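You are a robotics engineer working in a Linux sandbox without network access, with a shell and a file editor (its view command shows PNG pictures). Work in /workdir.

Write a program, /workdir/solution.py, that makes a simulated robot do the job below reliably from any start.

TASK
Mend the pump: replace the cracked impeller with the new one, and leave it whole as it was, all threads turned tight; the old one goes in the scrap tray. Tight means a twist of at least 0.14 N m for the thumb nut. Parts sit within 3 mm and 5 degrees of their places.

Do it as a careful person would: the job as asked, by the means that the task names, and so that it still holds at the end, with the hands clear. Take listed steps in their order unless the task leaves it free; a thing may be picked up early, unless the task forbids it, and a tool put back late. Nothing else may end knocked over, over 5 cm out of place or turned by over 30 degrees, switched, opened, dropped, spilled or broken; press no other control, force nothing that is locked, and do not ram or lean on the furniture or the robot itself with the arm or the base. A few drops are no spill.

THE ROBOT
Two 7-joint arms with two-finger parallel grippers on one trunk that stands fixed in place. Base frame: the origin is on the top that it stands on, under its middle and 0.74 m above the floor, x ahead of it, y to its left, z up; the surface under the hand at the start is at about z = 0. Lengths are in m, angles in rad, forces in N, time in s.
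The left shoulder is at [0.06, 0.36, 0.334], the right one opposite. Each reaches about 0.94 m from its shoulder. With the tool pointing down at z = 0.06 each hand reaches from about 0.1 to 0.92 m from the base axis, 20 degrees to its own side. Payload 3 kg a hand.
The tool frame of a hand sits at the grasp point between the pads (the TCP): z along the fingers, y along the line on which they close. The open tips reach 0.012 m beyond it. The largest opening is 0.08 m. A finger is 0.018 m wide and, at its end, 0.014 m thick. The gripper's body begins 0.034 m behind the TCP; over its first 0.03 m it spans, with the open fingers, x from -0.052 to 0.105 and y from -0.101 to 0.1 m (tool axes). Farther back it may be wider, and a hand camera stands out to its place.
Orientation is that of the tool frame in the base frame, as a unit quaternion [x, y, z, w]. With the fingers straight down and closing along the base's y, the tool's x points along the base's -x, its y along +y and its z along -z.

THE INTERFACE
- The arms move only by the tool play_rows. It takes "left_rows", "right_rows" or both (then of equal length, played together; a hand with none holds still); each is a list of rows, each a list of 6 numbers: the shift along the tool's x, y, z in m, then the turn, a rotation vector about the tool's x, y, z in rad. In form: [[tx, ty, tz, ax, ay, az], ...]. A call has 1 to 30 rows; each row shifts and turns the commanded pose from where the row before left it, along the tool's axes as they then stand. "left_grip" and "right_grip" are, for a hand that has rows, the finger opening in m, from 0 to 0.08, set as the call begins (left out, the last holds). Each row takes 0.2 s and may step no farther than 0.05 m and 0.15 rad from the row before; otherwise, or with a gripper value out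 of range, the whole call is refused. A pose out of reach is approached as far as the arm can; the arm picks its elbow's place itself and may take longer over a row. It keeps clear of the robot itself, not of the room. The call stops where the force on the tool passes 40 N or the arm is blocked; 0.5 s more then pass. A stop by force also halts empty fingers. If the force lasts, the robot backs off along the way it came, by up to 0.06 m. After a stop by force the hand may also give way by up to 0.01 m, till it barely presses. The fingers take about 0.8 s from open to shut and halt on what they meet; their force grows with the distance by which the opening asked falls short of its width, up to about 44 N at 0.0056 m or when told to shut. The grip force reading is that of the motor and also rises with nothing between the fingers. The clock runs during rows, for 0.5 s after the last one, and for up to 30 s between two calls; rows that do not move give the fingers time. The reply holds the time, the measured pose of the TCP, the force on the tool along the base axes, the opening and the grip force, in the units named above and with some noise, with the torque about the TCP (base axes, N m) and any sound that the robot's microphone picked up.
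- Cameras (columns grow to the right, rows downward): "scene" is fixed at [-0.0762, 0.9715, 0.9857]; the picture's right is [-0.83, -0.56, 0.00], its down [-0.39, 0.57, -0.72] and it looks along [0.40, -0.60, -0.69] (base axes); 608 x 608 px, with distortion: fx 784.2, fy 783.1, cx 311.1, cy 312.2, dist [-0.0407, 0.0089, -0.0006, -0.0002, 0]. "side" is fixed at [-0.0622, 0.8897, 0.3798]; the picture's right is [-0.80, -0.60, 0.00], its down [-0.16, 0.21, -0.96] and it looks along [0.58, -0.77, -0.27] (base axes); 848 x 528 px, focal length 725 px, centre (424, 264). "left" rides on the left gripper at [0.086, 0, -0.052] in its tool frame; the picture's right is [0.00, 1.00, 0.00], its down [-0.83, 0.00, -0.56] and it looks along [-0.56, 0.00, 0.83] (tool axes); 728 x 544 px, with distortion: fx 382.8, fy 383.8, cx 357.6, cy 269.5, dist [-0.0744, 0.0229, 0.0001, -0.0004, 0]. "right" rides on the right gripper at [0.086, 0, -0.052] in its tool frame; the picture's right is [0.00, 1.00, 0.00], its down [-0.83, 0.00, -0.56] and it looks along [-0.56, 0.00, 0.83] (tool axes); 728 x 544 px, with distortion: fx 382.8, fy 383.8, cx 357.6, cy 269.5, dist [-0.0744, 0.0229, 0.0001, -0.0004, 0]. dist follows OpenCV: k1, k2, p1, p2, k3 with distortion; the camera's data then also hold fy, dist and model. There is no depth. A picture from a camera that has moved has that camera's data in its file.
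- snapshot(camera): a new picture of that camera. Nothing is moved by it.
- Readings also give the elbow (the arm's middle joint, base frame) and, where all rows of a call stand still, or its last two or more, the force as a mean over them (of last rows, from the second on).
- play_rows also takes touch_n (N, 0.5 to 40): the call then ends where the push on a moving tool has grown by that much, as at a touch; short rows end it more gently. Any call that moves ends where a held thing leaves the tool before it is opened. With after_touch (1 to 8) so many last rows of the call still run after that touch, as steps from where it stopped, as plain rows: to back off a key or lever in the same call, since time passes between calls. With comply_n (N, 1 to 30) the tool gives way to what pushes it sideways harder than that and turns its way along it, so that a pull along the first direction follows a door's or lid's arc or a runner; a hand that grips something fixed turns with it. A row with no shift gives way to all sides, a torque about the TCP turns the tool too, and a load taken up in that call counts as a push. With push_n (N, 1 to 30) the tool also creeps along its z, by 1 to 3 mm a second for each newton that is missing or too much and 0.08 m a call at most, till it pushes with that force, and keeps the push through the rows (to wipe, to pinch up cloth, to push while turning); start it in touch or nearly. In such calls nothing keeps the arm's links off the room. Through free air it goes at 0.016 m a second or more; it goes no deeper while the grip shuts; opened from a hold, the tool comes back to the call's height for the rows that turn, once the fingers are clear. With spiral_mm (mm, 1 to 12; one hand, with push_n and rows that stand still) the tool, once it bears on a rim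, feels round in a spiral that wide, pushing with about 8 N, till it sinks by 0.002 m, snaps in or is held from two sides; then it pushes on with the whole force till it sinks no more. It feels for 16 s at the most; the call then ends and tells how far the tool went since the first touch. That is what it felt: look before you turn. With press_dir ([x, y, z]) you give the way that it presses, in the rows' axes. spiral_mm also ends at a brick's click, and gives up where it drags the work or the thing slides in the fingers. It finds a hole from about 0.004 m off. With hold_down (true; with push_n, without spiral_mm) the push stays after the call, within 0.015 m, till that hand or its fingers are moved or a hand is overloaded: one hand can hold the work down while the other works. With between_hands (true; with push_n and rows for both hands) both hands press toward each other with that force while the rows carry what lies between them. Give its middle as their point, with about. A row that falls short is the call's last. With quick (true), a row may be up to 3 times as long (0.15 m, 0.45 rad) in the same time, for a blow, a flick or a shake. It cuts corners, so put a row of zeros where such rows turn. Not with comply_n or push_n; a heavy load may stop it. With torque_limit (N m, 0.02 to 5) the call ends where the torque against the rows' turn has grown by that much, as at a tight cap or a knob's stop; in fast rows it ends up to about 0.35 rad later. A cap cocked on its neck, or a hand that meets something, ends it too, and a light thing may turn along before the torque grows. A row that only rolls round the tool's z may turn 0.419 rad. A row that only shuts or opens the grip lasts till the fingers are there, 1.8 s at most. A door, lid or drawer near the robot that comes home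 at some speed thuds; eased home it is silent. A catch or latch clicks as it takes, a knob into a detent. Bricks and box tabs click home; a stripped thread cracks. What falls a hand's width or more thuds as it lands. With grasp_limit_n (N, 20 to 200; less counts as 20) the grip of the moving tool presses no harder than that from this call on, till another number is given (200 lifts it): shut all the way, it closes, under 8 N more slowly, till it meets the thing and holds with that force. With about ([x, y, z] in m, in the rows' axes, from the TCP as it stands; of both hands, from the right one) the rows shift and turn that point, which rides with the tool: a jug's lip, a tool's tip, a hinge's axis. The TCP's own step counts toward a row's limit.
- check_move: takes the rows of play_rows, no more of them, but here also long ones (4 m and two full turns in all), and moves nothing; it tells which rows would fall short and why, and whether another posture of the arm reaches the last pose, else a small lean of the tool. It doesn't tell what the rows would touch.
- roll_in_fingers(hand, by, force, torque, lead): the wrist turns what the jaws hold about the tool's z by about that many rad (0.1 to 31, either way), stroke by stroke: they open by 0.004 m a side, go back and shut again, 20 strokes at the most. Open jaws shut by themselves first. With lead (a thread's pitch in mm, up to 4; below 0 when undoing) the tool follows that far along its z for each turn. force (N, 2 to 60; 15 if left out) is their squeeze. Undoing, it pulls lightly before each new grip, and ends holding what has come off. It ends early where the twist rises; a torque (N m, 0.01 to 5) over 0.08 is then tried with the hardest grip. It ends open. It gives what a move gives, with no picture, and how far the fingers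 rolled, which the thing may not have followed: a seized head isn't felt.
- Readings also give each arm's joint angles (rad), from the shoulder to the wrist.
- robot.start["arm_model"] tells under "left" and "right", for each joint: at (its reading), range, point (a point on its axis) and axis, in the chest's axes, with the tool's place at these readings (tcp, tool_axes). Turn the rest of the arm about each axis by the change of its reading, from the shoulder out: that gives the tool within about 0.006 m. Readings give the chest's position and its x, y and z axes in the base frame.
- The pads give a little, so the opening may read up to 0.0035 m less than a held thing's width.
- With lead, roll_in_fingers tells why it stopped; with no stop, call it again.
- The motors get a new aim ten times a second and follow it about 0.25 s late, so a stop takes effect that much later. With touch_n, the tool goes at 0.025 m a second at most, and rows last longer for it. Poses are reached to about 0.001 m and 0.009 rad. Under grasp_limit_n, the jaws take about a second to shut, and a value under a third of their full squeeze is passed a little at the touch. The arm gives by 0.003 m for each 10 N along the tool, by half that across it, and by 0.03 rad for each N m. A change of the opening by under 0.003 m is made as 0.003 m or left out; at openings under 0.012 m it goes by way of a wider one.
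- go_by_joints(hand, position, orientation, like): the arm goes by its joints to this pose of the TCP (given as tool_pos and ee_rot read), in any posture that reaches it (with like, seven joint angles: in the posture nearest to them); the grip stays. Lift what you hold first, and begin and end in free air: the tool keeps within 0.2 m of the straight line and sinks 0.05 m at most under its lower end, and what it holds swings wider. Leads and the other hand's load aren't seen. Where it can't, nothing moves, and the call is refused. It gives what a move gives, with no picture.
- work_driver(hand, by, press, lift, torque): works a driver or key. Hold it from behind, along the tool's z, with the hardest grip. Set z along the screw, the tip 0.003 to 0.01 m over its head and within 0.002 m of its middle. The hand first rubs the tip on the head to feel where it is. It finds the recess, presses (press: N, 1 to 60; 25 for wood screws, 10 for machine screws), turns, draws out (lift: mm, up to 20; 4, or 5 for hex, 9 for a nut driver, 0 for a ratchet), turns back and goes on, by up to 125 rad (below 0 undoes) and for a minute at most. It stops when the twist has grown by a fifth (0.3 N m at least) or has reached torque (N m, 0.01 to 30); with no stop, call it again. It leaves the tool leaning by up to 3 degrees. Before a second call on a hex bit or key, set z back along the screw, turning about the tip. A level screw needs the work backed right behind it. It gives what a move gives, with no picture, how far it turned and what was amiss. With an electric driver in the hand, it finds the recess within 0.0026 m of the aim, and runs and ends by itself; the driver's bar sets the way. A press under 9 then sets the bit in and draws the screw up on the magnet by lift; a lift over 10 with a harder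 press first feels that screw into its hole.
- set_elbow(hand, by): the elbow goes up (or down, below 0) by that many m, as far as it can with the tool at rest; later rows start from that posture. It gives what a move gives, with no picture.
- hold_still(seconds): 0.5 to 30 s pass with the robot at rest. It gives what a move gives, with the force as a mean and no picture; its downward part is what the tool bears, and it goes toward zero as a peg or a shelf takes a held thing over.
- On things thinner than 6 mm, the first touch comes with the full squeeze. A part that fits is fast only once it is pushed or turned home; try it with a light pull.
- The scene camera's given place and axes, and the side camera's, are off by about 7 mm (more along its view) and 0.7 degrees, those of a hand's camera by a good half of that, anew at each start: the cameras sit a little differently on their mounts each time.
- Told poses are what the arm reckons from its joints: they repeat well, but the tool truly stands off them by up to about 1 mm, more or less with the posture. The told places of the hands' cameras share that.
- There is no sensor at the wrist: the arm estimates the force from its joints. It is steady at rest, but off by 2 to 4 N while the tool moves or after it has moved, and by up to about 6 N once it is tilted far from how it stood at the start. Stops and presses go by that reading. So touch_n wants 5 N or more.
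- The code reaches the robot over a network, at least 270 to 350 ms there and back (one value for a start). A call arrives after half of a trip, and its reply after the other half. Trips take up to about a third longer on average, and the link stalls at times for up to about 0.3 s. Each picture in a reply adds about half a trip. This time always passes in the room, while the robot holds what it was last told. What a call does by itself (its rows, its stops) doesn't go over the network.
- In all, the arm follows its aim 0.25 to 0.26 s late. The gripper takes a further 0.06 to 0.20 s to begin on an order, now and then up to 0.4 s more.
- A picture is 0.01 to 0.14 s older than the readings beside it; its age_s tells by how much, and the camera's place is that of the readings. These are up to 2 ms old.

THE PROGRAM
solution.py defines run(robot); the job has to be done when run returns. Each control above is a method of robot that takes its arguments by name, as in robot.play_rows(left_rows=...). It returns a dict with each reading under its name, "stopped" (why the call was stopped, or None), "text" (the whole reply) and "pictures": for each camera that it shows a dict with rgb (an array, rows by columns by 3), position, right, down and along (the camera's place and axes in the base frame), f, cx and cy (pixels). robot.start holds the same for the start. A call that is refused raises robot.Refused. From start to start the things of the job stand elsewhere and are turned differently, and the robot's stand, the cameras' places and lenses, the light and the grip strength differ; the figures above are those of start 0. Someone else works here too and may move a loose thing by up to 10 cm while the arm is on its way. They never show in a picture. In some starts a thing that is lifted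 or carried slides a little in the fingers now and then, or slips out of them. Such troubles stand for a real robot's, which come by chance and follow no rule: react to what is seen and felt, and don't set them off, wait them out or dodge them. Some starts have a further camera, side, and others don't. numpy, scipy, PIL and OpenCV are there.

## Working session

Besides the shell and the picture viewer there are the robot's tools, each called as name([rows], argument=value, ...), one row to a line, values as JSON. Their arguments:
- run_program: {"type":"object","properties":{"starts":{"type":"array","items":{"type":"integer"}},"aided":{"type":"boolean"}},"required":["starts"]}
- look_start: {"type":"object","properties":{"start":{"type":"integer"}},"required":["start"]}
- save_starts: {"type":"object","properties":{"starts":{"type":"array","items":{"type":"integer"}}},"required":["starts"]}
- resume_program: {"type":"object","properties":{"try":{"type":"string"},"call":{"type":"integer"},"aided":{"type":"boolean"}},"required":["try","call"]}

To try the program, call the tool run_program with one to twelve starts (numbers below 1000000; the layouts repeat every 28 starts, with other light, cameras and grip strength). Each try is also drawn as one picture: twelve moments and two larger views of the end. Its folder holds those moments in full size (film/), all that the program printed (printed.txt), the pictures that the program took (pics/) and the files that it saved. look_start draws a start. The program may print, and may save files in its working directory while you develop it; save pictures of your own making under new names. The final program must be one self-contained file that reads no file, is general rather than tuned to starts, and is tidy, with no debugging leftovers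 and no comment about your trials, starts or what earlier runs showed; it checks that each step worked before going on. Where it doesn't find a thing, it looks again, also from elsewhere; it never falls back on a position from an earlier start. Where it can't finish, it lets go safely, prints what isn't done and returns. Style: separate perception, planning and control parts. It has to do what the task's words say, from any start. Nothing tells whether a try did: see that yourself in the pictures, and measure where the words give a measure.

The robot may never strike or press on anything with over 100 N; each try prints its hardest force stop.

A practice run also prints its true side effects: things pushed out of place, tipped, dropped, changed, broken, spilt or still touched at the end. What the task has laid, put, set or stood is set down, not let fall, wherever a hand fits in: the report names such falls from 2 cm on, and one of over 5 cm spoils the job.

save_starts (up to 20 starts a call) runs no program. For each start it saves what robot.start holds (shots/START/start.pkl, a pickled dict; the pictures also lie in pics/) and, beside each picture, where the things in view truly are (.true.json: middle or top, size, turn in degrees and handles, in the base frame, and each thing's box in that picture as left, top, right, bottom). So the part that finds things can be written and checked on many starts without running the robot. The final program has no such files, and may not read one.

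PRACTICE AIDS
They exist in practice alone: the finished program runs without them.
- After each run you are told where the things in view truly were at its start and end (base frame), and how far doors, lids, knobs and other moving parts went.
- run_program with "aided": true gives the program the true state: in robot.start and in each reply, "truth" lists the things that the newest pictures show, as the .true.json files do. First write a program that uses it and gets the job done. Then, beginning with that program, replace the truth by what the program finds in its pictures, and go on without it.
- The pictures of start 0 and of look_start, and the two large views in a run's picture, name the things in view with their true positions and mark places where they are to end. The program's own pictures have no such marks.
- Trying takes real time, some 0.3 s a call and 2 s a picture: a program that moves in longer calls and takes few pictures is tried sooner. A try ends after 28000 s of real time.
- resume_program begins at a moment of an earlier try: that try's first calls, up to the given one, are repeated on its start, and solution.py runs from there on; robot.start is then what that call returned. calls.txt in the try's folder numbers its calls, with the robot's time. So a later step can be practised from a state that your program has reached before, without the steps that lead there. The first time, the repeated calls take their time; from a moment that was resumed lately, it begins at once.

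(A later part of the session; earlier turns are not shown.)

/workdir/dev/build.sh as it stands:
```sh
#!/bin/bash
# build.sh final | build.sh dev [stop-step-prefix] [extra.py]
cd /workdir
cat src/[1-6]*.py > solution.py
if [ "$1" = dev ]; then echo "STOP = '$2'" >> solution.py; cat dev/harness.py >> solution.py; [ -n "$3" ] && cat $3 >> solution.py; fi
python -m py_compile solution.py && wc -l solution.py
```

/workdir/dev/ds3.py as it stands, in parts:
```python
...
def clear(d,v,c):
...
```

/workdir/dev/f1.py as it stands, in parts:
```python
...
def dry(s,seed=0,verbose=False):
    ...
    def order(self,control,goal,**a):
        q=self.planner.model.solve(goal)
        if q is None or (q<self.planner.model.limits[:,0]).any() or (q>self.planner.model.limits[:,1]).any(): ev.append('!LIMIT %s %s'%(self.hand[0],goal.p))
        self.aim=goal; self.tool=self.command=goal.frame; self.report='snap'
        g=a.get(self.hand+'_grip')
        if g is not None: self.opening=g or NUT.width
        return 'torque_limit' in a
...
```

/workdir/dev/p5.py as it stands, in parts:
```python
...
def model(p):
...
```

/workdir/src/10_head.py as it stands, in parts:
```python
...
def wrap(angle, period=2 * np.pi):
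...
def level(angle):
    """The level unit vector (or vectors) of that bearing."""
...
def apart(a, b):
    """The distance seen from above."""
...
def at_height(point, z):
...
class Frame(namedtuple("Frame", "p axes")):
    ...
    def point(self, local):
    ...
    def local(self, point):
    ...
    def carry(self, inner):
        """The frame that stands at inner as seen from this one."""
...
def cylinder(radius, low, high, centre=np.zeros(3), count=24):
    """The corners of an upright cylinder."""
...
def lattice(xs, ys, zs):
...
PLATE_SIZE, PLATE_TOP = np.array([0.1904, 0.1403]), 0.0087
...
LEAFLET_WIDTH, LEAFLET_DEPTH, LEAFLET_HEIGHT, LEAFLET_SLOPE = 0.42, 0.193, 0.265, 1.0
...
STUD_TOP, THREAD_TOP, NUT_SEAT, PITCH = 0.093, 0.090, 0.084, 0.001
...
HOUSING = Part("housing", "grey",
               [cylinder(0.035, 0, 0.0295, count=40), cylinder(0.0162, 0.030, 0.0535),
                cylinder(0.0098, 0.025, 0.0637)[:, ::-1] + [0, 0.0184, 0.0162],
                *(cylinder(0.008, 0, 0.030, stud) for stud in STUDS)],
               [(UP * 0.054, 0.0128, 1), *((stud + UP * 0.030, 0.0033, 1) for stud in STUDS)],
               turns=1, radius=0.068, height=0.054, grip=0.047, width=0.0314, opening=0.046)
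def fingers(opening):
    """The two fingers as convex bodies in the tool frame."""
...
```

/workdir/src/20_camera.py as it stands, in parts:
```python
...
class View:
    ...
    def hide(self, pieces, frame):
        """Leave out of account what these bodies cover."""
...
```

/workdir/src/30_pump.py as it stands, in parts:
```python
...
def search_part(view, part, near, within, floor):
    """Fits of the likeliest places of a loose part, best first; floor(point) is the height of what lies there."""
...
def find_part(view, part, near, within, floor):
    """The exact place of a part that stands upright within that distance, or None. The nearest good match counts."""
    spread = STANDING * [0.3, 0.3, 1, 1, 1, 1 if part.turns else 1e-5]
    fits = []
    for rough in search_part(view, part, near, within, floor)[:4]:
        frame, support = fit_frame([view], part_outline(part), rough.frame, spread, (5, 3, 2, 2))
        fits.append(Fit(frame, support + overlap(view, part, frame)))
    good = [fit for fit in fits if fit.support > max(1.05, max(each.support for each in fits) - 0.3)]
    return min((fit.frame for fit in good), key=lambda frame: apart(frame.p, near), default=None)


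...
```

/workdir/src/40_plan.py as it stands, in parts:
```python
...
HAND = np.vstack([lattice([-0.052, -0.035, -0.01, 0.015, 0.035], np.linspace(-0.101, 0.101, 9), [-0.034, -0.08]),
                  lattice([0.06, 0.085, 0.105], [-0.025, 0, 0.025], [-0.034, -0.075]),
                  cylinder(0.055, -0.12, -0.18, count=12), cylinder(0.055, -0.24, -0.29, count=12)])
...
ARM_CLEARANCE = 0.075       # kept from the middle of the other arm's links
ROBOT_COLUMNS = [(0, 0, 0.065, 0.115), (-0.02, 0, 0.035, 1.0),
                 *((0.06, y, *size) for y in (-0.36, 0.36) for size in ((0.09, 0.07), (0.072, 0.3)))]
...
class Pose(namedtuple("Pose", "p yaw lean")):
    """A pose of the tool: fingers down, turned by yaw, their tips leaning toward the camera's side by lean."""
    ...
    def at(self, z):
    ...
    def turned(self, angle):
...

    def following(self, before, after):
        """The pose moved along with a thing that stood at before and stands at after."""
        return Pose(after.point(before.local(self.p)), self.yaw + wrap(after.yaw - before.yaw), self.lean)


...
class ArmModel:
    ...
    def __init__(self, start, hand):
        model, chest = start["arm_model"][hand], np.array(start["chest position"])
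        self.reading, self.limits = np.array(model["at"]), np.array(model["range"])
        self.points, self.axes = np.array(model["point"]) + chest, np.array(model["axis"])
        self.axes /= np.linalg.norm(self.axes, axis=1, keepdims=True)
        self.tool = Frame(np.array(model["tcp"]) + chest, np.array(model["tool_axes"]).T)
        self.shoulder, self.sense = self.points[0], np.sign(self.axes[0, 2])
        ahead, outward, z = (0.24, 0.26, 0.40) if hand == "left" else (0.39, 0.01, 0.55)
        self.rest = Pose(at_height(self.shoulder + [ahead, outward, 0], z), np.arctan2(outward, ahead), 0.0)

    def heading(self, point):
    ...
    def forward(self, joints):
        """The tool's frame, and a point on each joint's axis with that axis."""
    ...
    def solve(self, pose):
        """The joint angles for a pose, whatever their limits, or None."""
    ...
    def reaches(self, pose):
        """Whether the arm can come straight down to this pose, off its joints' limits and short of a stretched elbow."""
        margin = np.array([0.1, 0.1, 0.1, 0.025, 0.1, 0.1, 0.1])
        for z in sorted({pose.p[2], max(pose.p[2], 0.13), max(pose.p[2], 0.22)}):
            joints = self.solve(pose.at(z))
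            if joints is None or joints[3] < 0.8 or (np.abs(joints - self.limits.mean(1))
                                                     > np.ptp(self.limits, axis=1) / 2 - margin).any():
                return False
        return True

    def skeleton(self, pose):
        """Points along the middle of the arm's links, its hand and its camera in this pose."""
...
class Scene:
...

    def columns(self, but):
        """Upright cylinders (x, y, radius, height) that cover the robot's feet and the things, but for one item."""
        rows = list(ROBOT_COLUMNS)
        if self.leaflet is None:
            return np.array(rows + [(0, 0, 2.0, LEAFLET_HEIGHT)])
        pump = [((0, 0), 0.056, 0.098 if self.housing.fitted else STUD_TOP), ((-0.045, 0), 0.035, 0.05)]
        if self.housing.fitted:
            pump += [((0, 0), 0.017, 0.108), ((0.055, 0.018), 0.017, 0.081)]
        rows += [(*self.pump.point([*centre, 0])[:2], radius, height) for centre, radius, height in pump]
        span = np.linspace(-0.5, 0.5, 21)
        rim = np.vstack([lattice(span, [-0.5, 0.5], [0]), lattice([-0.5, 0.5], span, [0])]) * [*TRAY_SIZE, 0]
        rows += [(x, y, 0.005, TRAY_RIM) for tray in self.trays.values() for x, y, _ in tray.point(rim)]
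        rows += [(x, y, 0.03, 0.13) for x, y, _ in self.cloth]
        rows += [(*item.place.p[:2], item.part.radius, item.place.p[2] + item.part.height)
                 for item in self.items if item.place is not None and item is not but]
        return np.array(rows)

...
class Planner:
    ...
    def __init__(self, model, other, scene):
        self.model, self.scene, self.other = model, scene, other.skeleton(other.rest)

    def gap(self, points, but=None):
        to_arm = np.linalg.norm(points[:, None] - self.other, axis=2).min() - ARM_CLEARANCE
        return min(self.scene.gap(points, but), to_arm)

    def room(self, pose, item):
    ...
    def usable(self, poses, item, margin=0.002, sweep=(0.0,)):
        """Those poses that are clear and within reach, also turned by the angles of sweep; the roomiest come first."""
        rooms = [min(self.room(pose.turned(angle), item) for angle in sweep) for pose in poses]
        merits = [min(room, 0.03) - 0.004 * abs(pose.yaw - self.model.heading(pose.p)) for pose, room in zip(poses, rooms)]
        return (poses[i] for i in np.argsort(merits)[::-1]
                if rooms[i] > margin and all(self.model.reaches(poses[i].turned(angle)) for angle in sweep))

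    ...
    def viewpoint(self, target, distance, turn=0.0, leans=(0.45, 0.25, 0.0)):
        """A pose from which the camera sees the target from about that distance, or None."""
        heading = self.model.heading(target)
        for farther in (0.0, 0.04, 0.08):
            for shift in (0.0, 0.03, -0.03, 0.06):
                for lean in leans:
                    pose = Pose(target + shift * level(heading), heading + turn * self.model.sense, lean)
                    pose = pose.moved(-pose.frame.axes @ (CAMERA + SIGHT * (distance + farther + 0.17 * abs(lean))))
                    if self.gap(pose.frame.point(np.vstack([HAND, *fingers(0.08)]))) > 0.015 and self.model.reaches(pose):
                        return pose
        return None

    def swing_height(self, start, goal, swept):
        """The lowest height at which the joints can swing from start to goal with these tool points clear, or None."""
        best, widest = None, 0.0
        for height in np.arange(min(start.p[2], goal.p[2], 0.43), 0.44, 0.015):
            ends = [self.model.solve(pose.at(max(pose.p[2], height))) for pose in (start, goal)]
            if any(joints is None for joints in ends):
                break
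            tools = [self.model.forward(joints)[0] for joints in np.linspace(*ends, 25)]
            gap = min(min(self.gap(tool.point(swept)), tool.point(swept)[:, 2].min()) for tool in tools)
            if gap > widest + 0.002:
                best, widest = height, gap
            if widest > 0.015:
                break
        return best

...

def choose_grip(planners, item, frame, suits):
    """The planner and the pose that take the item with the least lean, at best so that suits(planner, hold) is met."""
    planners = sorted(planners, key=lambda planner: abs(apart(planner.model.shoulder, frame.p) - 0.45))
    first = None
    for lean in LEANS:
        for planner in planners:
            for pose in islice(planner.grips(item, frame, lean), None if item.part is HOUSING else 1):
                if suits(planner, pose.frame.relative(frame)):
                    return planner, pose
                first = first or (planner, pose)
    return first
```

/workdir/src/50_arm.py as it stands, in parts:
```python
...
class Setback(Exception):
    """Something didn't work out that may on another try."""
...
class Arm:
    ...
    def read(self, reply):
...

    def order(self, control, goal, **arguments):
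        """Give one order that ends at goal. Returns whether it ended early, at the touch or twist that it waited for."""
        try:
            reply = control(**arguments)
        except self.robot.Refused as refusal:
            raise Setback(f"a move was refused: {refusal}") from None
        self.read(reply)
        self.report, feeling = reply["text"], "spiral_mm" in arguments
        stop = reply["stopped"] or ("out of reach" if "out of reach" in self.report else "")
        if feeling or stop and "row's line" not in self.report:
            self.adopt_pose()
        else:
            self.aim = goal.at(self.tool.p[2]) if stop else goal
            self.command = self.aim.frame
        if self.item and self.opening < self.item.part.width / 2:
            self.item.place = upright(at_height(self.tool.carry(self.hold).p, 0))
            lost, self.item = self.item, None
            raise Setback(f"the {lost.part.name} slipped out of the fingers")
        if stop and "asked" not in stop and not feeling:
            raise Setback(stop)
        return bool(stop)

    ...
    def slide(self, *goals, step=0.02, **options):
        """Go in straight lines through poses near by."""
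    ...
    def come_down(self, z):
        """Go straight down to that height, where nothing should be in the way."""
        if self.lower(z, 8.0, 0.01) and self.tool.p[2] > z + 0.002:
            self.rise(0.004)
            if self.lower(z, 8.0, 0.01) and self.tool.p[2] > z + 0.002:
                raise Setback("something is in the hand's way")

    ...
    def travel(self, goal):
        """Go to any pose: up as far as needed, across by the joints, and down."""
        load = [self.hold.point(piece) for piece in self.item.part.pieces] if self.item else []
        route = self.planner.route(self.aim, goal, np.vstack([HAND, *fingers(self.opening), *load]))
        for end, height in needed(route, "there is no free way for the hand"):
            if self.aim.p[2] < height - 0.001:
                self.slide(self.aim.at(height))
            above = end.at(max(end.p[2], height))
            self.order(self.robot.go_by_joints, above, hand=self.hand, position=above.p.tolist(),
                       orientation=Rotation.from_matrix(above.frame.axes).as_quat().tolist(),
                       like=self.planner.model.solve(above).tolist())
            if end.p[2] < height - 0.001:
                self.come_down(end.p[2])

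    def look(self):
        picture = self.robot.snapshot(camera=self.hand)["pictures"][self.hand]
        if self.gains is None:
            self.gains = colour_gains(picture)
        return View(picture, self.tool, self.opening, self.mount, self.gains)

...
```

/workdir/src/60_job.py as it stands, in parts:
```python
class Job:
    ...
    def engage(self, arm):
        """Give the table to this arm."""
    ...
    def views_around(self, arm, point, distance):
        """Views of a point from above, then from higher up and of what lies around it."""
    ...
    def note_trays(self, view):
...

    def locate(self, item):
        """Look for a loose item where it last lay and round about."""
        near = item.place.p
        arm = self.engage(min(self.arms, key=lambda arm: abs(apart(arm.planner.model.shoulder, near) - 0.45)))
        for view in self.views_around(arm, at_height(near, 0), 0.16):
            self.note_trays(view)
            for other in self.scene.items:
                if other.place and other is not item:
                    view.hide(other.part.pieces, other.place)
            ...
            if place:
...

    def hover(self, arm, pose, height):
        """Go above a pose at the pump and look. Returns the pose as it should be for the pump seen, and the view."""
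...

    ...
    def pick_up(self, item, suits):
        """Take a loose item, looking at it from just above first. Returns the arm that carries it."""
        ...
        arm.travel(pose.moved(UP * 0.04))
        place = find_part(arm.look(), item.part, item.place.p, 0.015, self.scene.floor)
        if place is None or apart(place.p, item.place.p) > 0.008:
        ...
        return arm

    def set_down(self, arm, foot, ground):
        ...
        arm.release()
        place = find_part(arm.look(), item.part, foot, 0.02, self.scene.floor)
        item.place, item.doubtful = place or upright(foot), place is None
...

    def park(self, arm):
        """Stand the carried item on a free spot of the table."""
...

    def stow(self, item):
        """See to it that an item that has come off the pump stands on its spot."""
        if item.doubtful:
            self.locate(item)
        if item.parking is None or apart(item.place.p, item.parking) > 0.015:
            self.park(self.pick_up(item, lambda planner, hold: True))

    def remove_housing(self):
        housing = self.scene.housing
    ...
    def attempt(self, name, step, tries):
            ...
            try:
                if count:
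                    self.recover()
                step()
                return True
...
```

```bash
cd /workdir && python - <<'E'
p='src/30_pump.py'; s=open(p).read()
s=s.replace('''    for rough in search_part(view, part, near, within, floor)[:4]:''','''    for rough in search_part(view, part, near, within, floor)[:10]:''')
s=s.replace('''max(1.05, max(each.support for each in fits) - 0.3)]''','''max(1.3, max(each.support for each in fits) - 0.15)]''')
open(p,'w').write(s)

p='src/40_plan.py'; s=open(p).read()
s=s.replace('''ROBOT_COLUMNS =''','''RIGHT_WALL = -0.50          # the top of an upper arm that leans back meets the wall just beyond this y
ROBOT_COLUMNS =''')
s=s.replace('''    def following(self''','''    def resembles(self, other):
        return (apart(self.p, other.p) < 0.04 and abs(self.p[2] - other.p[2]) < 0.07
                and abs(wrap(self.yaw - other.yaw, np.pi)) < 0.5 and abs(self.lean - other.lean) < 0.3)

    def following(self''')
s=s.replace('''(0.24, 0.26, 0.40) if hand == "left" else (0.39, 0.01, 0.55)''','''(0.16, 0.33, 0.42) if hand == "left" else (0.39, 0.01, 0.66)''')
s=s.replace('''        """Whether the arm can come straight down to this pose, off its joints' limits and short of a stretched elbow."""
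''','''        """Whether the arm can come straight down to this pose: off its limits, unstretched and clear of the wall."""
''')
s=s.replace('''            if joints is None or joints[3] < 0.8 or (np.abs(joints - self.limits.mean(1))
                                                     > np.ptp(self.limits, axis=1) / 2 - margin).any():
                return False
''','''            if joints is None or (np.abs(joints - self.limits.mean(1)) > np.ptp(self.limits, axis=1) / 2 - margin).any():
                return False
            if joints[3] < 0.8 or self.forward(joints)[1][2, 1] < RIGHT_WALL + 0.015:
                return False
''')
s=s.replace('''        if self.leaflet is None:
            return gap
        x, y, z''','''        if self.leaflet is None:
            return gap
        low = points[points[:, 2] < PLATE_TOP + 0.002]
        gap = (np.abs(self.pump.local(low)[:, :2]) - PLATE_SIZE / 2).max(1).min(initial=gap)
        x, y, z''')
s=s.replace('''    def columns(self, but):''','''    def bodies(self, but):
        """What could be mistaken for this item in a picture, as pieces and their frame."""
        face = lattice([0], [-LEAFLET_WIDTH / 2, LEAFLET_WIDTH / 2], [0.03, LEAFLET_HEIGHT])
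        face[:, 0] = face[:, 2] / np.tan(LEAFLET_SLOPE)
        others = [(item.part.pieces, self.pump.carry(item.seat) if item.fitted else item.place)
                  for item in self.items if item is not but and (item.fitted or item.place)]
        return [([cylinder(0.055, 0.04, STUD_TOP)], self.pump), ([face], self.leaflet), *others]

    def columns(self, but):''')
s=s.replace('''        self.model, self.scene, self.other = model, scene, other.skeleton(other.rest)
''','''        self.model, self.scene, self.other = model, scene, other.skeleton(other.rest)
        self.shunned = []           # poses that the arm has failed to get to

    def allows(self, pose):
        return not any(pose.resembles(other) for other in self.shunned) and self.model.reaches(pose)
''')
s=s.replace("all(self.model.reaches(poses[i].turned(angle)) for angle in sweep))","all(self.allows(poses[i].turned(angle)) for angle in sweep))")
s=s.replace("> 0.015 and self.model.reaches(pose):","> 0.015 and self.allows(pose):")
a=s.index('    def swing_height('); b=s.index('def choose_grip(')
s=s[:a]+'''    def swing_gap(self, start, goal, swept):
        """The least clearance of these tool points, and of the arm, as the joints swing from start to goal."""
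        ends = [self.model.solve(pose) for pose in (start, goal)]
        if any(joints is None for joints in ends):
            return -np.inf
        line, gaps = np.linspace(start.p, goal.p, 25), []
        for joints in np.linspace(*ends, 25):
            tool, points, _ = self.model.forward(joints)
            body = tool.point(swept)
            gaps += [self.gap(body), body[:, 2].min(), points[2, 1] - RIGHT_WALL,
                     0.18 - np.linalg.norm(line - tool.p, axis=1).min(), tool.p[2] - line[:, 2].min() + 0.045]
        return min(gaps)

    def swing(self, start, goal, swept):
        """Start and goal, both raised as little as lets the joints swing clear from one to the other, or None."""
        best, widest, lowest = None, 0.0, min(start.p[2], goal.p[2])
        for height in np.arange(lowest, max(lowest + 0.01, 0.44), 0.015):
            ends = [pose.at(max(pose.p[2], height)) for pose in (start, goal)]
            gap = self.swing_gap(*ends, swept)
            if gap > widest + 0.002:
                best, widest = ends, gap
            if widest > 0.015:
                break
        return best

    def route(self, start, goal, swept, splits=2):
        """The swings that lead from start to above goal, or None. Where one won't do, the way is halved."""
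        swing = self.swing(start, goal, swept)
        if swing or not splits:
            return swing and [swing]
        halfway = Pose(*((a + b) / 2 for a, b in zip(start, goal)))
        reach = np.clip(apart(halfway.p, self.model.shoulder), 0.42, 0.6) * level(self.model.heading(halfway.p))
        halfway = halfway._replace(p=at_height(self.model.shoulder + reach, max(halfway.p[2], 0.2)))
        first = self.route(start, halfway, swept, splits - 1)
        second = first and self.route(first[-1][1], goal, swept, splits - 1)
        return second and first + second


'''+s[b:]
open(p,'w').write(s)

p='src/50_arm.py'; s=open(p).read()
a=s.index('        route = self.planner.route(self.aim'); b=s.index('    def look(')
s=s[:a]+'''        route = self.planner.route(self.aim, goal, np.vstack([HAND, *fingers(self.opening), *load]))
        if route is None:
            raise self.shun(goal, "there is no free way for the hand")
        for start, end in route:
            if self.aim.p[2] < start.p[2] - 0.001:
                self.slide(start)
            self.order(self.robot.go_by_joints, end, hand=self.hand, position=end.p.tolist(),
                       orientation=Rotation.from_matrix(end.frame.axes).as_quat().tolist(),
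                       like=self.planner.model.solve(end).tolist())
        if goal.p[2] < self.aim.p[2] - 0.001:
            self.come_down(goal.p[2])

'''+s[b:]
s=s.replace('''    def order(self''','''    def shun(self, pose, reason):
        """Have the planner choose other poses than this one for now. Returns the setback to raise."""
        self.planner.shunned.append(pose)
        return Setback(reason)

    def order(self''')
s=s.replace('''raise Setback(f"a move was refused: {refusal}") from None''','''raise self.shun(goal, f"a move was refused: {refusal}") from None''')
s=s.replace('''            raise Setback(stop)
''','''            raise self.shun(goal, stop) if "blocked" in stop or "reach" in stop else Setback(stop)
''')
s=s.replace('''                raise Setback("something is in the hand's way")''','''                raise self.shun(self.aim, "something is in the hand's way")''')
open(p,'w').write(s)

p='src/60_job.py'; s=open(p).read()
a=s.index('    def locate('); b=s.index('    def hover(')
s=s[:a]+'''    def spot(self, view, item, near, within):
        """The place of a loose item in this view, or None."""
        for pieces, frame in self.scene.bodies(item):
            view.hide(pieces, frame)
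        return find_part(view, item.part, near, within, self.scene.floor)

    def locate(self, item):
        """Look for a loose item where it last lay and round about, with one hand's camera and then the other's."""
        near = item.place.p
        for arm in sorted(self.arms, key=lambda arm: abs(apart(arm.planner.model.shoulder, near) - 0.4)):
            for view in self.views_around(self.engage(arm), at_height(near, 0), 0.16):
                self.note_trays(view)
                place = self.spot(view, item, near, 0.25)
                if place:
                    item.place, item.doubtful = place, False
                    return
        raise Setback(f"the {item.part.name} isn't to be seen standing anywhere near")

'''+s[b:]
s=s.replace("place = find_part(arm.look(), item.part, item.place.p, 0.015, self.scene.floor)","place = self.spot(arm.look(), item, item.place.p, 0.015)")
s=s.replace("place = find_part(arm.look(), item.part, foot, 0.02, self.scene.floor)","place = self.spot(arm.look(), item, foot, 0.02)")
a=s.index('    def stow('); b=s.index('    def remove_housing(')
s=s[:a]+'''    def stow(self, item):
        """See to it that an item that has come off the pump stands out of the way."""
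        if item.doubtful:
            self.locate(item)
        if item.part is HOUSING and apart(item.place.p, self.scene.pump.p) < 0.13:
            self.park(self.pick_up(item, lambda planner, hold: True))

'''+s[b:]
s=s.replace('''            try:
                if count:
''','''            if count % 4 == 0:
                for arm in self.arms:
                    arm.planner.shunned.clear()
            try:
                if count:
''')
open(p,'w').write(s)
p='dev/f1.py'; s=open(p).read()
s=s.replace("        if q is None or","        if q is not None and self.planner.model.forward(q)[1][2,1]<-.495: ev.append('!WALL')\n        if q is None or")
open(p,'w').write(s)
E
grep -n "__bool__\|item.place and\|if other.place" src/*.py; (time OMP_NUM_THREADS=1 timeout 575 python dev/f1.py "[0]") 2>&1 | cut -c1-250
```

```text
 0/0 hR cR nL0.15 hL 23s
 1/0 via2 hL cL nL hL via2 via2 via2 16s
 2/0 via2 hR cR via2 nR0.15 hR 34s
 3/0 hR cL nL hR 17s
 4/0 via2 hR via2 cL via2 nR hR 27s
 5/0 via2 hL cL nR hL via2 24s
 6/0 via2 hL cL nL via2 hR via2 via2 17s
 7/0 via2 hL cL0.15 nL hL via2 via2 via2 26s
 8/0 hR cR nL0.15 hR via2 30s
 9/0 via2 hL cL nL via2 hR via2 via2 25s
10/0 via2 hL cL nR hR via2 via2 via2 via2 20s
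11/0 via2 hR cR via2 nR0.15 hR via2 via2 via2 via2 31s
12/0 via2 hR via2 cL via2 nR via2 hL via2 26s
13/0 via2 hL cL nL hL via2 via2 via2 17s
14/0 hR cR via2 nR hR via2 38s
15/0 via2 hR via2 cL nR hL 24s
16/0 via2 hL cL nL hL via2 via2 via2 via2 via2 23s
17/0 via2 hL cL nL0.25 hL via2 18s
18/0 via2 hL cL nL0.15 hL via2 16s
19/0 via2 hL via2 cR nL hL via2 via2 via2 18s
20/0 hR cR nL hR via2 via2 24s
21/0 via2 hR cR nL hL via2 via2 23s
22/0 via2 hR cR nR hL via2 via2 via2 24s
23/0 via2 hR via2 cL nR hR via2 via2 24s
24/0 via2 hL cL nR0.25 via2 hL via2 18s
25/0 hL cL nL hR 27s
26/0 via2 hR via2 cL0.15 via2 nR hR via2 via2 27s
27/0 via2 hR via2 cL nR hL via2 23s

real	5m35.527s
user	10m17.109s
sys	0m38.079s
```

```bash
cd /workdir
dev/build.sh dev ""
```

```text
1517 solution.py
```

run_program(starts=[2,5,11,14,19,26,4,6,8,12,13,15], aided=true)

```text
start 2: the program ran to its end; ended at 741 s after 304 calls; force stops 0; side effects: none; picture: runs/023_start2/film.png
truly, at the start (base frame, m): pump jig middle [0.231, 0.074, 0.047], turned -114.0 degrees; pump housing middle [0.237, 0.063, 0.081], turned -114.0 degrees; new impeller middle [0.285, 0.402, 0.015], turned -122.0 degrees; thumb nut middle [0.273, 0.056, 0.091], turned -114.0 degrees; thumb nut middle [0.226, 0.12, 0.091], turned -114.0 degrees; thumb nut middle [0.194, 0.047, 0.091], turned -114.0 degrees; scrap top [0.298, -0.138, 0.004], turned -96.0 degrees; pump leaflet middle [0.502, 0.168, 0.133], turned -90.0 degrees; yellow t-shirt middle [0.275, 0.614, 0.035], its own corners (two of the hem, then the upper outer ends) [[0.28, 0.694, 0.002], [0.298, 0.618, 0.001], [0.177, 0.597, 0.001], [0.348, 0.674, 0.003]], the middle of its top edge [0.222, 0.522, 0.002], 17% lying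 open; spares tray middle [0.275, 0.367, 0.01], turned -122.0 degrees; scrap tray middle [0.298, -0.138, 0.01], turned -96.0 degrees
truly, at the end (base frame, m): pump jig middle [0.231, 0.073, 0.047], turned -114.0 degrees; pump housing middle [0.101, 0.164, 0.027], turned 149.0 degrees; new impeller middle [0.285, 0.402, 0.015], turned -122.0 degrees; thumb nut middle [0.303, 0.209, 0.007], turned 16.0 degrees; thumb nut middle [0.233, 0.228, 0.007], turned 101.0 degrees; thumb nut middle [0.353, 0.189, 0.007], turned -117.0 degrees; cracked impeller middle [0.302, -0.145, 0.015], turned -163.0 degrees; scrap top [0.298, -0.138, 0.004], turned -96.0 degrees; yellow t-shirt middle [0.275, 0.614, 0.035], its own corners (two of the hem, then the upper outer ends) [[0.28, 0.694, 0.002], [0.298, 0.618, 0.001], [0.177, 0.597, 0.001], [0.348, 0.674, 0.003]], the middle of its top edge [0.222, 0.522, 0.002], 17% lying open
fit the new impeller: a move was refused: it found no way there; nothing moved
fit the new impeller: a move was refused: it found no way there; nothing moved
fit the new impeller: a move was refused: it found no way there; nothing moved
fit the new impeller: a move was refused: it found no way there; nothing moved
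fit the new impeller: a move was refused: it found no way there; nothing moved
fit the new impeller: a move was refused: it found no way there; nothing moved
fit the new impeller: a move was refused: it found no way there; nothing moved
fit the new impeller: a move was refused: it found no way there; nothing moved
Not done: fit the new impeller; put the housing back; screw on thumb nut 1; screw on thumb nut 2; screw on thumb nut 3; tighten thumb nut 1; tighten thumb nut 2; tighten thumb nut 3; check the pump; draw the hands clear

start 5: the program ran to its end; ended at 1275 s after 541 calls; force stops 0; side effects: none; picture: runs/023_start5/film.png
truly, at the start (base frame, m): pump jig middle [0.217, -0.03, 0.047], turned -107.0 degrees; pump housing middle [0.224, -0.041, 0.081], turned -107.0 degrees; new impeller middle [0.263, 0.232, 0.015], turned -68.0 degrees; thumb nut middle [0.261, -0.044, 0.091], turned -107.0 degrees; thumb nut middle [0.206, 0.014, 0.091], turned -107.0 degrees; thumb nut middle [0.183, -0.062, 0.091], turned -107.0 degrees; cracked impeller middle [0.217, -0.03, 0.068], turned -107.0 degrees; scrap top [0.274, -0.283, 0.004], turned -77.0 degrees; pump leaflet middle [0.51, -0.031, 0.133], turned -93.0 degrees; spares tray middle [0.285, 0.203, 0.01], turned -68.0 degrees; scrap tray middle [0.274, -0.283, 0.01], turned -77.0 degrees
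truly, at the end (base frame, m): pump jig middle [0.216, -0.031, 0.047], turned -107.0 degrees; pump housing middle [0.223, -0.042, 0.081], turned -107.0 degrees; new impeller middle [0.216, -0.031, 0.068], turned -70.0 degrees; thumb nut middle [0.26, -0.045, 0.091], turned -17.0 degrees; thumb nut middle [0.205, 0.014, 0.091], turned -68.0 degrees; thumb nut middle [0.182, -0.062, 0.091], turned -124.0 degrees; cracked impeller middle [0.273, -0.286, 0.015], turned 2.0 degrees; scrap top [0.274, -0.284, 0.004], turned -77.0 degrees; yellow t-shirt middle [0.275, 0.464, 0.035], its own corners (two of the hem, then the upper outer ends) [[0.279, 0.544, 0.002], [0.298, 0.469, 0.001], [0.177, 0.447, 0.001], [0.348, 0.524, 0.003]], the middle of its top edge [0.222, 0.372, 0.002], 17% lying open
fit the new impeller: the new impeller has been moved
The pump is mended.

start 11: the program ran to its end; ended at 1335 s after 563 calls; force stops 0; side effects: none; picture: runs/023_start11/film.png
truly, at the start (base frame, m): pump jig middle [0.196, 0.07, 0.047], turned -104.0 degrees; pump housing middle [0.204, 0.06, 0.081], turned -104.0 degrees; new impeller middle [0.278, 0.419, 0.015], turned -84.0 degrees; thumb nut middle [0.241, 0.059, 0.091], turned -104.0 degrees; thumb nut middle [0.184, 0.114, 0.091], turned -104.0 degrees; thumb nut middle [0.164, 0.037, 0.091], turned -104.0 degrees; cracked impeller middle [0.196, 0.07, 0.068], turned -104.0 degrees; scrap top [0.327, -0.19, 0.004], turned -53.0 degrees; pump leaflet middle [0.498, 0.136, 0.133], turned -92.0 degrees; spares tray middle [0.292, 0.385, 0.01], turned -84.0 degrees; yellow t-shirt middle [0.275, 0.614, 0.035], its own corners (two of the hem, then the upper outer ends) [[0.279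, 0.694, 0.002], [0.298, 0.619, 0.001], [0.176, 0.597, 0.001], [0.348, 0.674, 0.003]], the middle of its top edge [0.222, 0.522, 0.002], 17% lying open
truly, at the end (base frame, m): pump jig middle [0.194, 0.067, 0.047], turned -104.0 degrees; pump housing middle [0.201, 0.056, 0.081], turned -104.0 degrees; new impeller middle [0.194, 0.067, 0.068], turned 129.0 degrees; thumb nut middle [0.238, 0.055, 0.091], turned 129.0 degrees; thumb nut middle [0.181, 0.111, 0.091], turned -57.0 degrees; thumb nut middle [0.162, 0.034, 0.091], turned -58.0 degrees; cracked impeller middle [0.325, -0.189, 0.015], turned -144.0 degrees; scrap top [0.327, -0.19, 0.004], turned -53.0 degrees; yellow t-shirt middle [0.275, 0.614, 0.035], its own corners (two of the hem, then the upper outer ends) [[0.279, 0.694, 0.002], [0.298, 0.619, 0.001], [0.176, 0.597, 0.001], [0.348, 0.674, 0.003]], the middle of its top edge [0.222, 0.522, 0.002], 17% lying open
fit the new impeller: a move was refused: it found no way there; nothing moved
fit the new impeller: a move was refused: it found no way there; nothing moved
fit the new impeller: the new impeller has to be gripped anew
The pump is mended.

start 14: the program ran to its end; ended at 728 s after 303 calls; force stops 0; side effects: none; picture: runs/023_start14/film.png
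truly, at the start (base frame, m): pump jig middle [0.214, 0.11, 0.047], turned -84.0 degrees; pump housing middle [0.224, 0.103, 0.081], turned -84.0 degrees; new impeller middle [0.28, 0.399, 0.015], turned -118.0 degrees; thumb nut middle [0.26, 0.115, 0.091], turned -84.0 degrees; thumb nut middle [0.187, 0.147, 0.091], turned -84.0 degrees; thumb nut middle [0.196, 0.068, 0.091], turned -84.0 degrees; scrap top [0.3, -0.154, 0.004], turned -75.0 degrees; pump leaflet middle [0.495, -0.002, 0.133], turned -92.0 degrees; spares tray middle [0.272, 0.364, 0.01], turned -118.0 degrees; yellow t-shirt middle [0.275, 0.614, 0.035], its own corners (two of the hem, then the upper outer ends) [[0.28, 0.694, 0.002], [0.298, 0.618, 0.001], [0.177, 0.597, 0.001], [0.348, 0.674, 0.003]], the middle of its top edge [0.222, 0.522, 0.002], 17% lying open; scrap tray middle [0.3, -0.154, 0.01], turned -75.0 degrees
truly, at the end (base frame, m): pump jig middle [0.213, 0.11, 0.047], turned -83.0 degrees; pump housing middle [0.422, 0.288, 0.027], turned 153.0 degrees; new impeller middle [0.28, 0.399, 0.015], turned -118.0 degrees; thumb nut middle [0.212, -0.038, 0.007], turned 8.0 degrees; thumb nut middle [0.273, -0.026, 0.007], turned -69.0 degrees; thumb nut middle [0.332, 0.233, 0.007], turned -120.0 degrees; cracked impeller middle [0.3, -0.154, 0.015], turned -137.0 degrees; scrap top [0.3, -0.154, 0.004], turned -75.0 degrees; yellow t-shirt middle [0.275, 0.614, 0.035], its own corners (two of the hem, then the upper outer ends) [[0.28, 0.694, 0.002], [0.298, 0.618, 0.001], [0.177, 0.597, 0.001], [0.348, 0.674, 0.003]], the middle of its top edge [0.222, 0.522, 0.002], 17% lying open
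fit the new impeller: a move was refused: it found no way there; nothing moved
fit the new impeller: a move was refused: it found no way there; nothing moved
fit the new impeller: a move was refused: it found no way there; nothing moved
fit the new impeller: a move was refused: it found no way there; nothing moved
fit the new impeller: a move was refused: it found no way there; nothing moved
fit the new impeller: a move was refused: it found no way there; nothing moved
fit the new impeller: a move was refused: it found no way there; nothing moved
fit the new impeller: a move was refused: it found no way there; nothing moved
Not done: fit the new impeller; put the housing back; screw on thumb nut 1; screw on thumb nut 2; screw on thumb nut 3; tighten thumb nut 1; tighten thumb nut 2; tighten thumb nut 3; check the pump; draw the hands clear

start 19: the program ran to its end; ended at 1328 s after 565 calls; force stops 0; side effects: none; picture: runs/023_start19/film.png
truly, at the start (base frame, m): pump jig middle [0.322, -0.066, 0.047], turned -38.0 degrees; pump housing middle [0.334, -0.063, 0.081], turned -38.0 degrees; new impeller middle [0.406, 0.197, 0.015], turned -100.0 degrees; thumb nut middle [0.35, -0.029, 0.091], turned -38.0 degrees; thumb nut middle [0.276, -0.059, 0.091], turned -38.0 degrees; thumb nut middle [0.339, -0.108, 0.091], turned -38.0 degrees; scrap top [0.399, -0.385, 0.004], turned -76.0 degrees; pump leaflet middle [0.617, -0.138, 0.133], turned -93.0 degrees; scrap tray middle [0.399, -0.385, 0.01], turned -76.0 degrees; spares tray middle [0.41, 0.16, 0.01], turned -100.0 degrees
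truly, at the end (base frame, m): pump jig middle [0.32, -0.063, 0.047], turned -38.0 degrees; pump housing middle [0.332, -0.06, 0.081], turned -38.0 degrees; new impeller middle [0.32, -0.063, 0.068], turned 138.0 degrees; thumb nut middle [0.348, -0.027, 0.091], turned -52.0 degrees; thumb nut middle [0.275, -0.057, 0.091], turned 7.0 degrees; thumb nut middle [0.337, -0.106, 0.091], turned -161.0 degrees; cracked impeller middle [0.4, -0.38, 0.015], turned -90.0 degrees; scrap top [0.399, -0.385, 0.004], turned -76.0 degrees
screw on thumb nut 1: the thumb nut doesn't go into its place
The pump is mended.

start 26: the program ran to its end; ended at 1038 s after 411 calls; force stops 0; side effects: none; picture: runs/023_start26/film.png
truly, at the start (base frame, m): pump jig middle [0.176, 0.085, 0.047], turned -110.0 degrees; pump housing middle [0.182, 0.075, 0.081], turned -110.0 degrees; new impeller middle [0.315, 0.37, 0.015], turned -100.0 degrees; thumb nut middle [0.219, 0.069, 0.091], turned -110.0 degrees; thumb nut middle [0.168, 0.131, 0.091], turned -110.0 degrees; thumb nut middle [0.14, 0.056, 0.091], turned -110.0 degrees; cracked impeller middle [0.176, 0.085, 0.068], turned -110.0 degrees; scrap top [0.249, -0.227, 0.004], turned -75.0 degrees; pump leaflet middle [0.508, -0.029, 0.133], turned -85.0 degrees; yellow t-shirt middle [0.275, 0.564, 0.035], its own corners (two of the hem, then the upper outer ends) [[0.279, 0.644, 0.002], [0.298, 0.569, 0.001], [0.176, 0.547, 0.001], [0.348, 0.624, 0.003]], the middle of its top edge [0.222, 0.472, 0.002], 17% lying open; spares tray middle [0.319, 0.334, 0.01], turned -100.0 degrees
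truly, at the end (base frame, m): pump jig middle [0.176, 0.086, 0.047], turned -111.0 degrees; pump housing middle [0.314, 0.015, 0.027], turned -40.0 degrees; new impeller middle [0.176, 0.086, 0.068], turned -125.0 degrees; thumb nut middle [0.282, 0.194, 0.007], turned -5.0 degrees; thumb nut middle [0.23, 0.231, 0.007], turned 56.0 degrees; thumb nut middle [0.331, 0.153, 0.007], turned -146.0 degrees; cracked impeller middle [0.249, -0.232, 0.015], turned -49.0 degrees; scrap top [0.249, -0.227, 0.004], turned -75.0 degrees; yellow t-shirt middle [0.275, 0.564, 0.035], its own corners (two of the hem, then the upper outer ends) [[0.279, 0.644, 0.002], [0.298, 0.569, 0.001], [0.176, 0.547, 0.001], [0.348, 0.624, 0.003]], the middle of its top edge [0.222, 0.472, 0.002], 17% lying open
fit the new impeller: a move was refused: it found no way there; nothing moved
fit the new impeller: a move was refused: it found no way there; nothing moved
fit the new impeller: a move was refused: it found no way there; nothing moved
put the housing back: the housing has been moved
put the housing back: the housing has been moved
put the housing back: the housing has been moved
put the housing back: the housing has been moved
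put the housing back: the housing has been moved
put the housing back: the housing has been moved
put the housing back: the housing has been moved
put the housing back: the housing has been moved
Not done: put the housing back; screw on thumb nut 1; screw on thumb nut 2; screw on thumb nut 3; tighten thumb nut 1; tighten thumb nut 2; tighten thumb nut 3; check the pump; draw the hands clear

start 4: the program ran to its end; ended at 728 s after 306 calls; force stops 0; side effects: none; picture: runs/023_start4/film.png
truly, at the start (base frame, m): pump jig middle [0.217, 0.06, 0.047], turned -114.0 degrees; pump housing middle [0.222, 0.048, 0.081], turned -114.0 degrees; new impeller middle [0.292, 0.382, 0.015], turned -115.0 degrees; thumb nut middle [0.259, 0.041, 0.091], turned -114.0 degrees; thumb nut middle [0.212, 0.105, 0.091], turned -114.0 degrees; thumb nut middle [0.179, 0.032, 0.091], turned -114.0 degrees; cracked impeller middle [0.217, 0.06, 0.068], turned -114.0 degrees; scrap top [0.256, -0.175, 0.004], turned -97.0 degrees; pump leaflet middle [0.495, 0.064, 0.133], turned -92.0 degrees; spares tray middle [0.286, 0.346, 0.01], turned -115.0 degrees
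truly, at the end (base frame, m): pump jig middle [0.216, 0.06, 0.047], turned -115.0 degrees; pump housing middle [0.439, -0.229, 0.027], turned -95.0 degrees; new impeller middle [0.292, 0.382, 0.015], turned -115.0 degrees; thumb nut middle [0.119, 0.152, 0.007], turned 102.0 degrees; thumb nut middle [0.222, 0.211, 0.007], turned 98.0 degrees; thumb nut middle [0.312, 0.182, 0.007], turned 106.0 degrees; cracked impeller middle [0.258, -0.176, 0.015], turned -76.0 degrees; scrap top [0.256, -0.176, 0.004], turned -97.0 degrees; yellow t-shirt middle [0.275, 0.614, 0.035], its own corners (two of the hem, then the upper outer ends) [[0.28, 0.694, 0.002], [0.298, 0.618, 0.001], [0.177, 0.597, 0.001], [0.348, 0.674, 0.003]], the middle of its top edge [0.222, 0.522, 0.002], 17% lying open
fit the new impeller: a move was refused: it found no way there; nothing moved
fit the new impeller: a move was refused: it found no way there; nothing moved
fit the new impeller: a move was refused: it found no way there; nothing moved
fit the new impeller: a move was refused: it found no way there; nothing moved
fit the new impeller: a move was refused: it found no way there; nothing moved
fit the new impeller: a move was refused: it found no way there; nothing moved
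fit the new impeller: a move was refused: it found no way there; nothing moved
fit the new impeller: a move was refused: it found no way there; nothing moved
Not done: fit the new impeller; put the housing back; screw on thumb nut 1; screw on thumb nut 2; screw on thumb nut 3; tighten thumb nut 1; tighten thumb nut 2; tighten thumb nut 3; check the pump; draw the hands clear

start 6: the program ran to its end; ended at 1273 s after 539 calls; force stops 0; side effects: none; picture: runs/023_start6/film.png
truly, at the start (base frame, m): pump jig middle [0.198, -0.028, 0.047], turned -38.0 degrees; pump housing middle [0.21, -0.026, 0.081], turned -38.0 degrees; new impeller middle [0.403, 0.26, 0.015], turned -94.0 degrees; thumb nut middle [0.227, 0.008, 0.091], turned -38.0 degrees; thumb nut middle [0.153, -0.022, 0.091], turned -38.0 degrees; thumb nut middle [0.215, -0.071, 0.091], turned -38.0 degrees; scrap top [0.302, -0.295, 0.004], turned -58.0 degrees; pump leaflet middle [0.559, -0.09, 0.133], turned -90.0 degrees; spares tray middle [0.41, 0.225, 0.01], turned -94.0 degrees; scrap tray middle [0.302, -0.295, 0.01], turned -58.0 degrees
truly, at the end (base frame, m): pump jig middle [0.197, -0.025, 0.047], turned -37.0 degrees; pump housing middle [0.209, -0.023, 0.081], turned -38.0 degrees; new impeller middle [0.197, -0.025, 0.068], turned -164.0 degrees; thumb nut middle [0.225, 0.011, 0.091], turned 11.0 degrees; thumb nut middle [0.152, -0.019, 0.091], turned 13.0 degrees; thumb nut middle [0.215, -0.068, 0.091], turned 6.0 degrees; cracked impeller middle [0.301, -0.297, 0.015], turned -83.0 degrees; scrap top [0.302, -0.295, 0.004], turned -58.0 degrees
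fit the new impeller: the new impeller has been moved
The pump is mended.

start 8: the program ran to its end; ended at 1211 s after 529 calls; force stops 0; side effects: none; picture: runs/023_start8/film.png
truly, at the start (base frame, m): pump jig middle [0.299, 0.069, 0.047], turned -110.0 degrees; pump housing middle [0.306, 0.058, 0.081], turned -110.0 degrees; new impeller middle [0.365, 0.37, 0.015], turned -77.0 degrees; thumb nut middle [0.343, 0.053, 0.091], turned -110.0 degrees; thumb nut middle [0.291, 0.114, 0.091], turned -110.0 degrees; thumb nut middle [0.264, 0.039, 0.091], turned -110.0 degrees; cracked impeller middle [0.299, 0.069, 0.068], turned -110.0 degrees; scrap top [0.362, -0.21, 0.004], turned -58.0 degrees; yellow t-shirt middle [0.375, 0.564, 0.035], its own corners (two of the hem, then the upper outer ends) [[0.38, 0.644, 0.002], [0.398, 0.568, 0.001], [0.277, 0.547, 0.001], [0.448, 0.624, 0.003]], the middle of its top edge [0.322, 0.472, 0.002], 17% lying open; spares tray middle [0.383, 0.338, 0.01], turned -77.0 degrees; pump leaflet middle [0.599, 0.071, 0.133], turned -91.0 degrees; scrap tray middle [0.362, -0.21, 0.01], turned -58.0 degrees
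truly, at the end (base frame, m): pump jig middle [0.298, 0.065, 0.047], turned -111.0 degrees; pump housing middle [0.304, 0.054, 0.081], turned -110.0 degrees; new impeller middle [0.298, 0.065, 0.068], turned 139.0 degrees; thumb nut middle [0.341, 0.049, 0.091], turned -65.0 degrees; thumb nut middle [0.291, 0.11, 0.091], turned 138.0 degrees; thumb nut middle [0.262, 0.036, 0.091], turned -69.0 degrees; cracked impeller middle [0.366, -0.211, 0.015], turned -144.0 degrees; scrap top [0.363, -0.21, 0.004], turned -58.0 degrees; yellow t-shirt middle [0.375, 0.564, 0.035], its own corners (two of the hem, then the upper outer ends) [[0.38, 0.644, 0.002], [0.398, 0.568, 0.001], [0.277, 0.547, 0.001], [0.448, 0.624, 0.003]], the middle of its top edge [0.322, 0.472, 0.002], 17% lying open
The pump is mended.

start 12: the program ran to its end; ended at 1312 s after 539 calls; force stops 0; side effects: none; picture: runs/023_start12/film.png
truly, at the start (base frame, m): pump jig middle [0.188, 0.019, 0.047], turned -125.0 degrees; pump housing middle [0.192, 0.007, 0.081], turned -125.0 degrees; new impeller middle [0.286, 0.321, 0.015], turned -115.0 degrees; thumb nut middle [0.226, -0.007, 0.091], turned -125.0 degrees; thumb nut middle [0.192, 0.065, 0.091], turned -125.0 degrees; thumb nut middle [0.147, 0.0, 0.091], turned -125.0 degrees; cracked impeller middle [0.188, 0.019, 0.068], turned -125.0 degrees; scrap top [0.269, -0.274, 0.004], turned -112.0 degrees; pump leaflet middle [0.5, 0.053, 0.133], turned -89.0 degrees; yellow t-shirt middle [0.275, 0.514, 0.035], its own corners (two of the hem, then the upper outer ends) [[0.279, 0.594, 0.002], [0.298, 0.519, 0.001], [0.177, 0.497, 0.001], [0.348, 0.574, 0.003]], the middle of its top edge [0.222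, 0.422, 0.002], 17% lying open; spares tray middle [0.28, 0.285, 0.01], turned -115.0 degrees; scrap tray middle [0.269, -0.274, 0.01], turned -112.0 degrees
truly, at the end (base frame, m): pump jig middle [0.187, 0.019, 0.047], turned -125.0 degrees; pump housing middle [0.191, 0.007, 0.081], turned -125.0 degrees; new impeller middle [0.187, 0.019, 0.068], turned -25.0 degrees; thumb nut middle [0.225, -0.007, 0.091], turned -119.0 degrees; thumb nut middle [0.191, 0.065, 0.091], turned -81.0 degrees; thumb nut middle [0.146, -0.001, 0.091], turned -72.0 degrees; cracked impeller middle [0.265, -0.279, 0.015], turned -105.0 degrees; scrap top [0.269, -0.275, 0.004], turned -112.0 degrees; yellow t-shirt middle [0.275, 0.514, 0.035], its own corners (two of the hem, then the upper outer ends) [[0.279, 0.594, 0.002], [0.298, 0.519, 0.001], [0.177, 0.497, 0.001], [0.348, 0.574, 0.003]], the middle of its top edge [0.222, 0.422, 0.002], 17% lying open
fit the new impeller: a move was refused: it found no way there; nothing moved
The pump is mended.

start 13: the program ran to its end; ended at 1259 s after 534 calls; force stops 0; side effects: none; picture: runs/023_start13/film.png
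truly, at the start (base frame, m): pump jig middle [0.201, -0.009, 0.047], turned -67.0 degrees; pump housing middle [0.213, -0.013, 0.081], turned -67.0 degrees; new impeller middle [0.384, 0.218, 0.015], turned -92.0 degrees; thumb nut middle [0.244, 0.009, 0.091], turned -67.0 degrees; thumb nut middle [0.165, 0.018, 0.091], turned -67.0 degrees; thumb nut middle [0.196, -0.055, 0.091], turned -67.0 degrees; cracked impeller middle [0.201, -0.009, 0.068], turned -67.0 degrees; scrap top [0.399, -0.288, 0.004], turned -105.0 degrees; pump leaflet middle [0.612, -0.069, 0.133], turned -85.0 degrees; scrap tray middle [0.399, -0.288, 0.01], turned -105.0 degrees; spares tray middle [0.392, 0.183, 0.01], turned -92.0 degrees
truly, at the end (base frame, m): pump jig middle [0.2, -0.005, 0.047], turned -67.0 degrees; pump housing middle [0.212, -0.009, 0.081], turned -67.0 degrees; new impeller middle [0.2, -0.005, 0.068], turned -133.0 degrees; thumb nut middle [0.242, 0.013, 0.091], turned 163.0 degrees; thumb nut middle [0.163, 0.022, 0.091], turned -11.0 degrees; thumb nut middle [0.194, -0.051, 0.091], turned -152.0 degrees; cracked impeller middle [0.405, -0.288, 0.015], turned -37.0 degrees; scrap top [0.399, -0.288, 0.004], turned -105.0 degrees
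fit the new impeller: the new impeller has been moved
The pump is mended.

start 15: the program ran to its end; ended at 220 s after 92 calls; force stops 0; side effects: none; picture: runs/023_start15/film.png
truly, at the start (base frame, m): pump jig middle [0.213, 0.069, 0.047], turned -60.0 degrees; pump housing middle [0.225, 0.067, 0.081], turned -60.0 degrees; new impeller middle [0.345, 0.325, 0.015], turned -99.0 degrees; thumb nut middle [0.252, 0.092, 0.091], turned -60.0 degrees; thumb nut middle [0.173, 0.092, 0.091], turned -60.0 degrees; thumb nut middle [0.212, 0.023, 0.091], turned -60.0 degrees; cracked impeller middle [0.213, 0.069, 0.068], turned -60.0 degrees; scrap top [0.321, -0.224, 0.004], turned -58.0 degrees; pump leaflet middle [0.549, 0.063, 0.133], turned -89.0 degrees; spares tray middle [0.35, 0.289, 0.01], turned -99.0 degrees; yellow t-shirt middle [0.325, 0.564, 0.035], its own corners (two of the hem, then the upper outer ends) [[0.329, 0.644, 0.002], [0.348, 0.569, 0.001], [0.226, 0.547, 0.001], [0.398, 0.624, 0.003]], the middle of its top edge [0.272, 0.472, 0.002], 17% lying open; scrap tray middle [0.321, -0.224, 0.01], turned -58.0 degrees
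truly, at the end (base frame, m): pump jig middle [0.213, 0.069, 0.047], turned -60.0 degrees; pump housing middle [0.225, 0.067, 0.081], turned -60.0 degrees; new impeller middle [0.345, 0.325, 0.015], turned -99.0 degrees; thumb nut middle [0.253, 0.092, 0.097], turned 57.0 degrees; thumb nut middle [0.173, 0.093, 0.091], turned -60.0 degrees; thumb nut middle [0.212, 0.023, 0.091], turned -60.0 degrees; cracked impeller middle [0.213, 0.069, 0.068], turned -60.0 degrees; scrap top [0.321, -0.224, 0.004], turned -58.0 degrees; yellow t-shirt middle [0.325, 0.564, 0.035], its own corners (two of the hem, then the upper outer ends) [[0.329, 0.644, 0.002], [0.348, 0.569, 0.001], [0.226, 0.547, 0.001], [0.398, 0.624, 0.003]], the middle of its top edge [0.272, 0.472, 0.002], 17% lying open
take off thumb nut 1: the thumb nut can't be stood there
take off thumb nut 1: the thumb nut can't be stood there
take off thumb nut 1: the thumb nut can't be stood there
take off thumb nut 1: the thumb nut can't be stood there
take off thumb nut 1: the thumb nut can't be stood there
take off thumb nut 1: the thumb nut can't be stood there
take off thumb nut 1: the thumb nut can't be stood there
take off thumb nut 1: the thumb nut can't be stood there
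put the parts down: the thumb nut can't be stood there
put the parts down: the thumb nut can't be stood there
put the parts down: the thumb nut can't be stood there
Not done: take off thumb nut 1; take off thumb nut 2; take off thumb nut 3; take off the housing; put the cracked impeller in the scrap tray; fit the new impeller; put the housing back; screw on thumb nut 1; screw on thumb nut 2; screw on thumb nut 3; tighten thumb nut 1; tighten thumb nut 2; tighten thumb nut 3; check the pump; draw the hands clear
```

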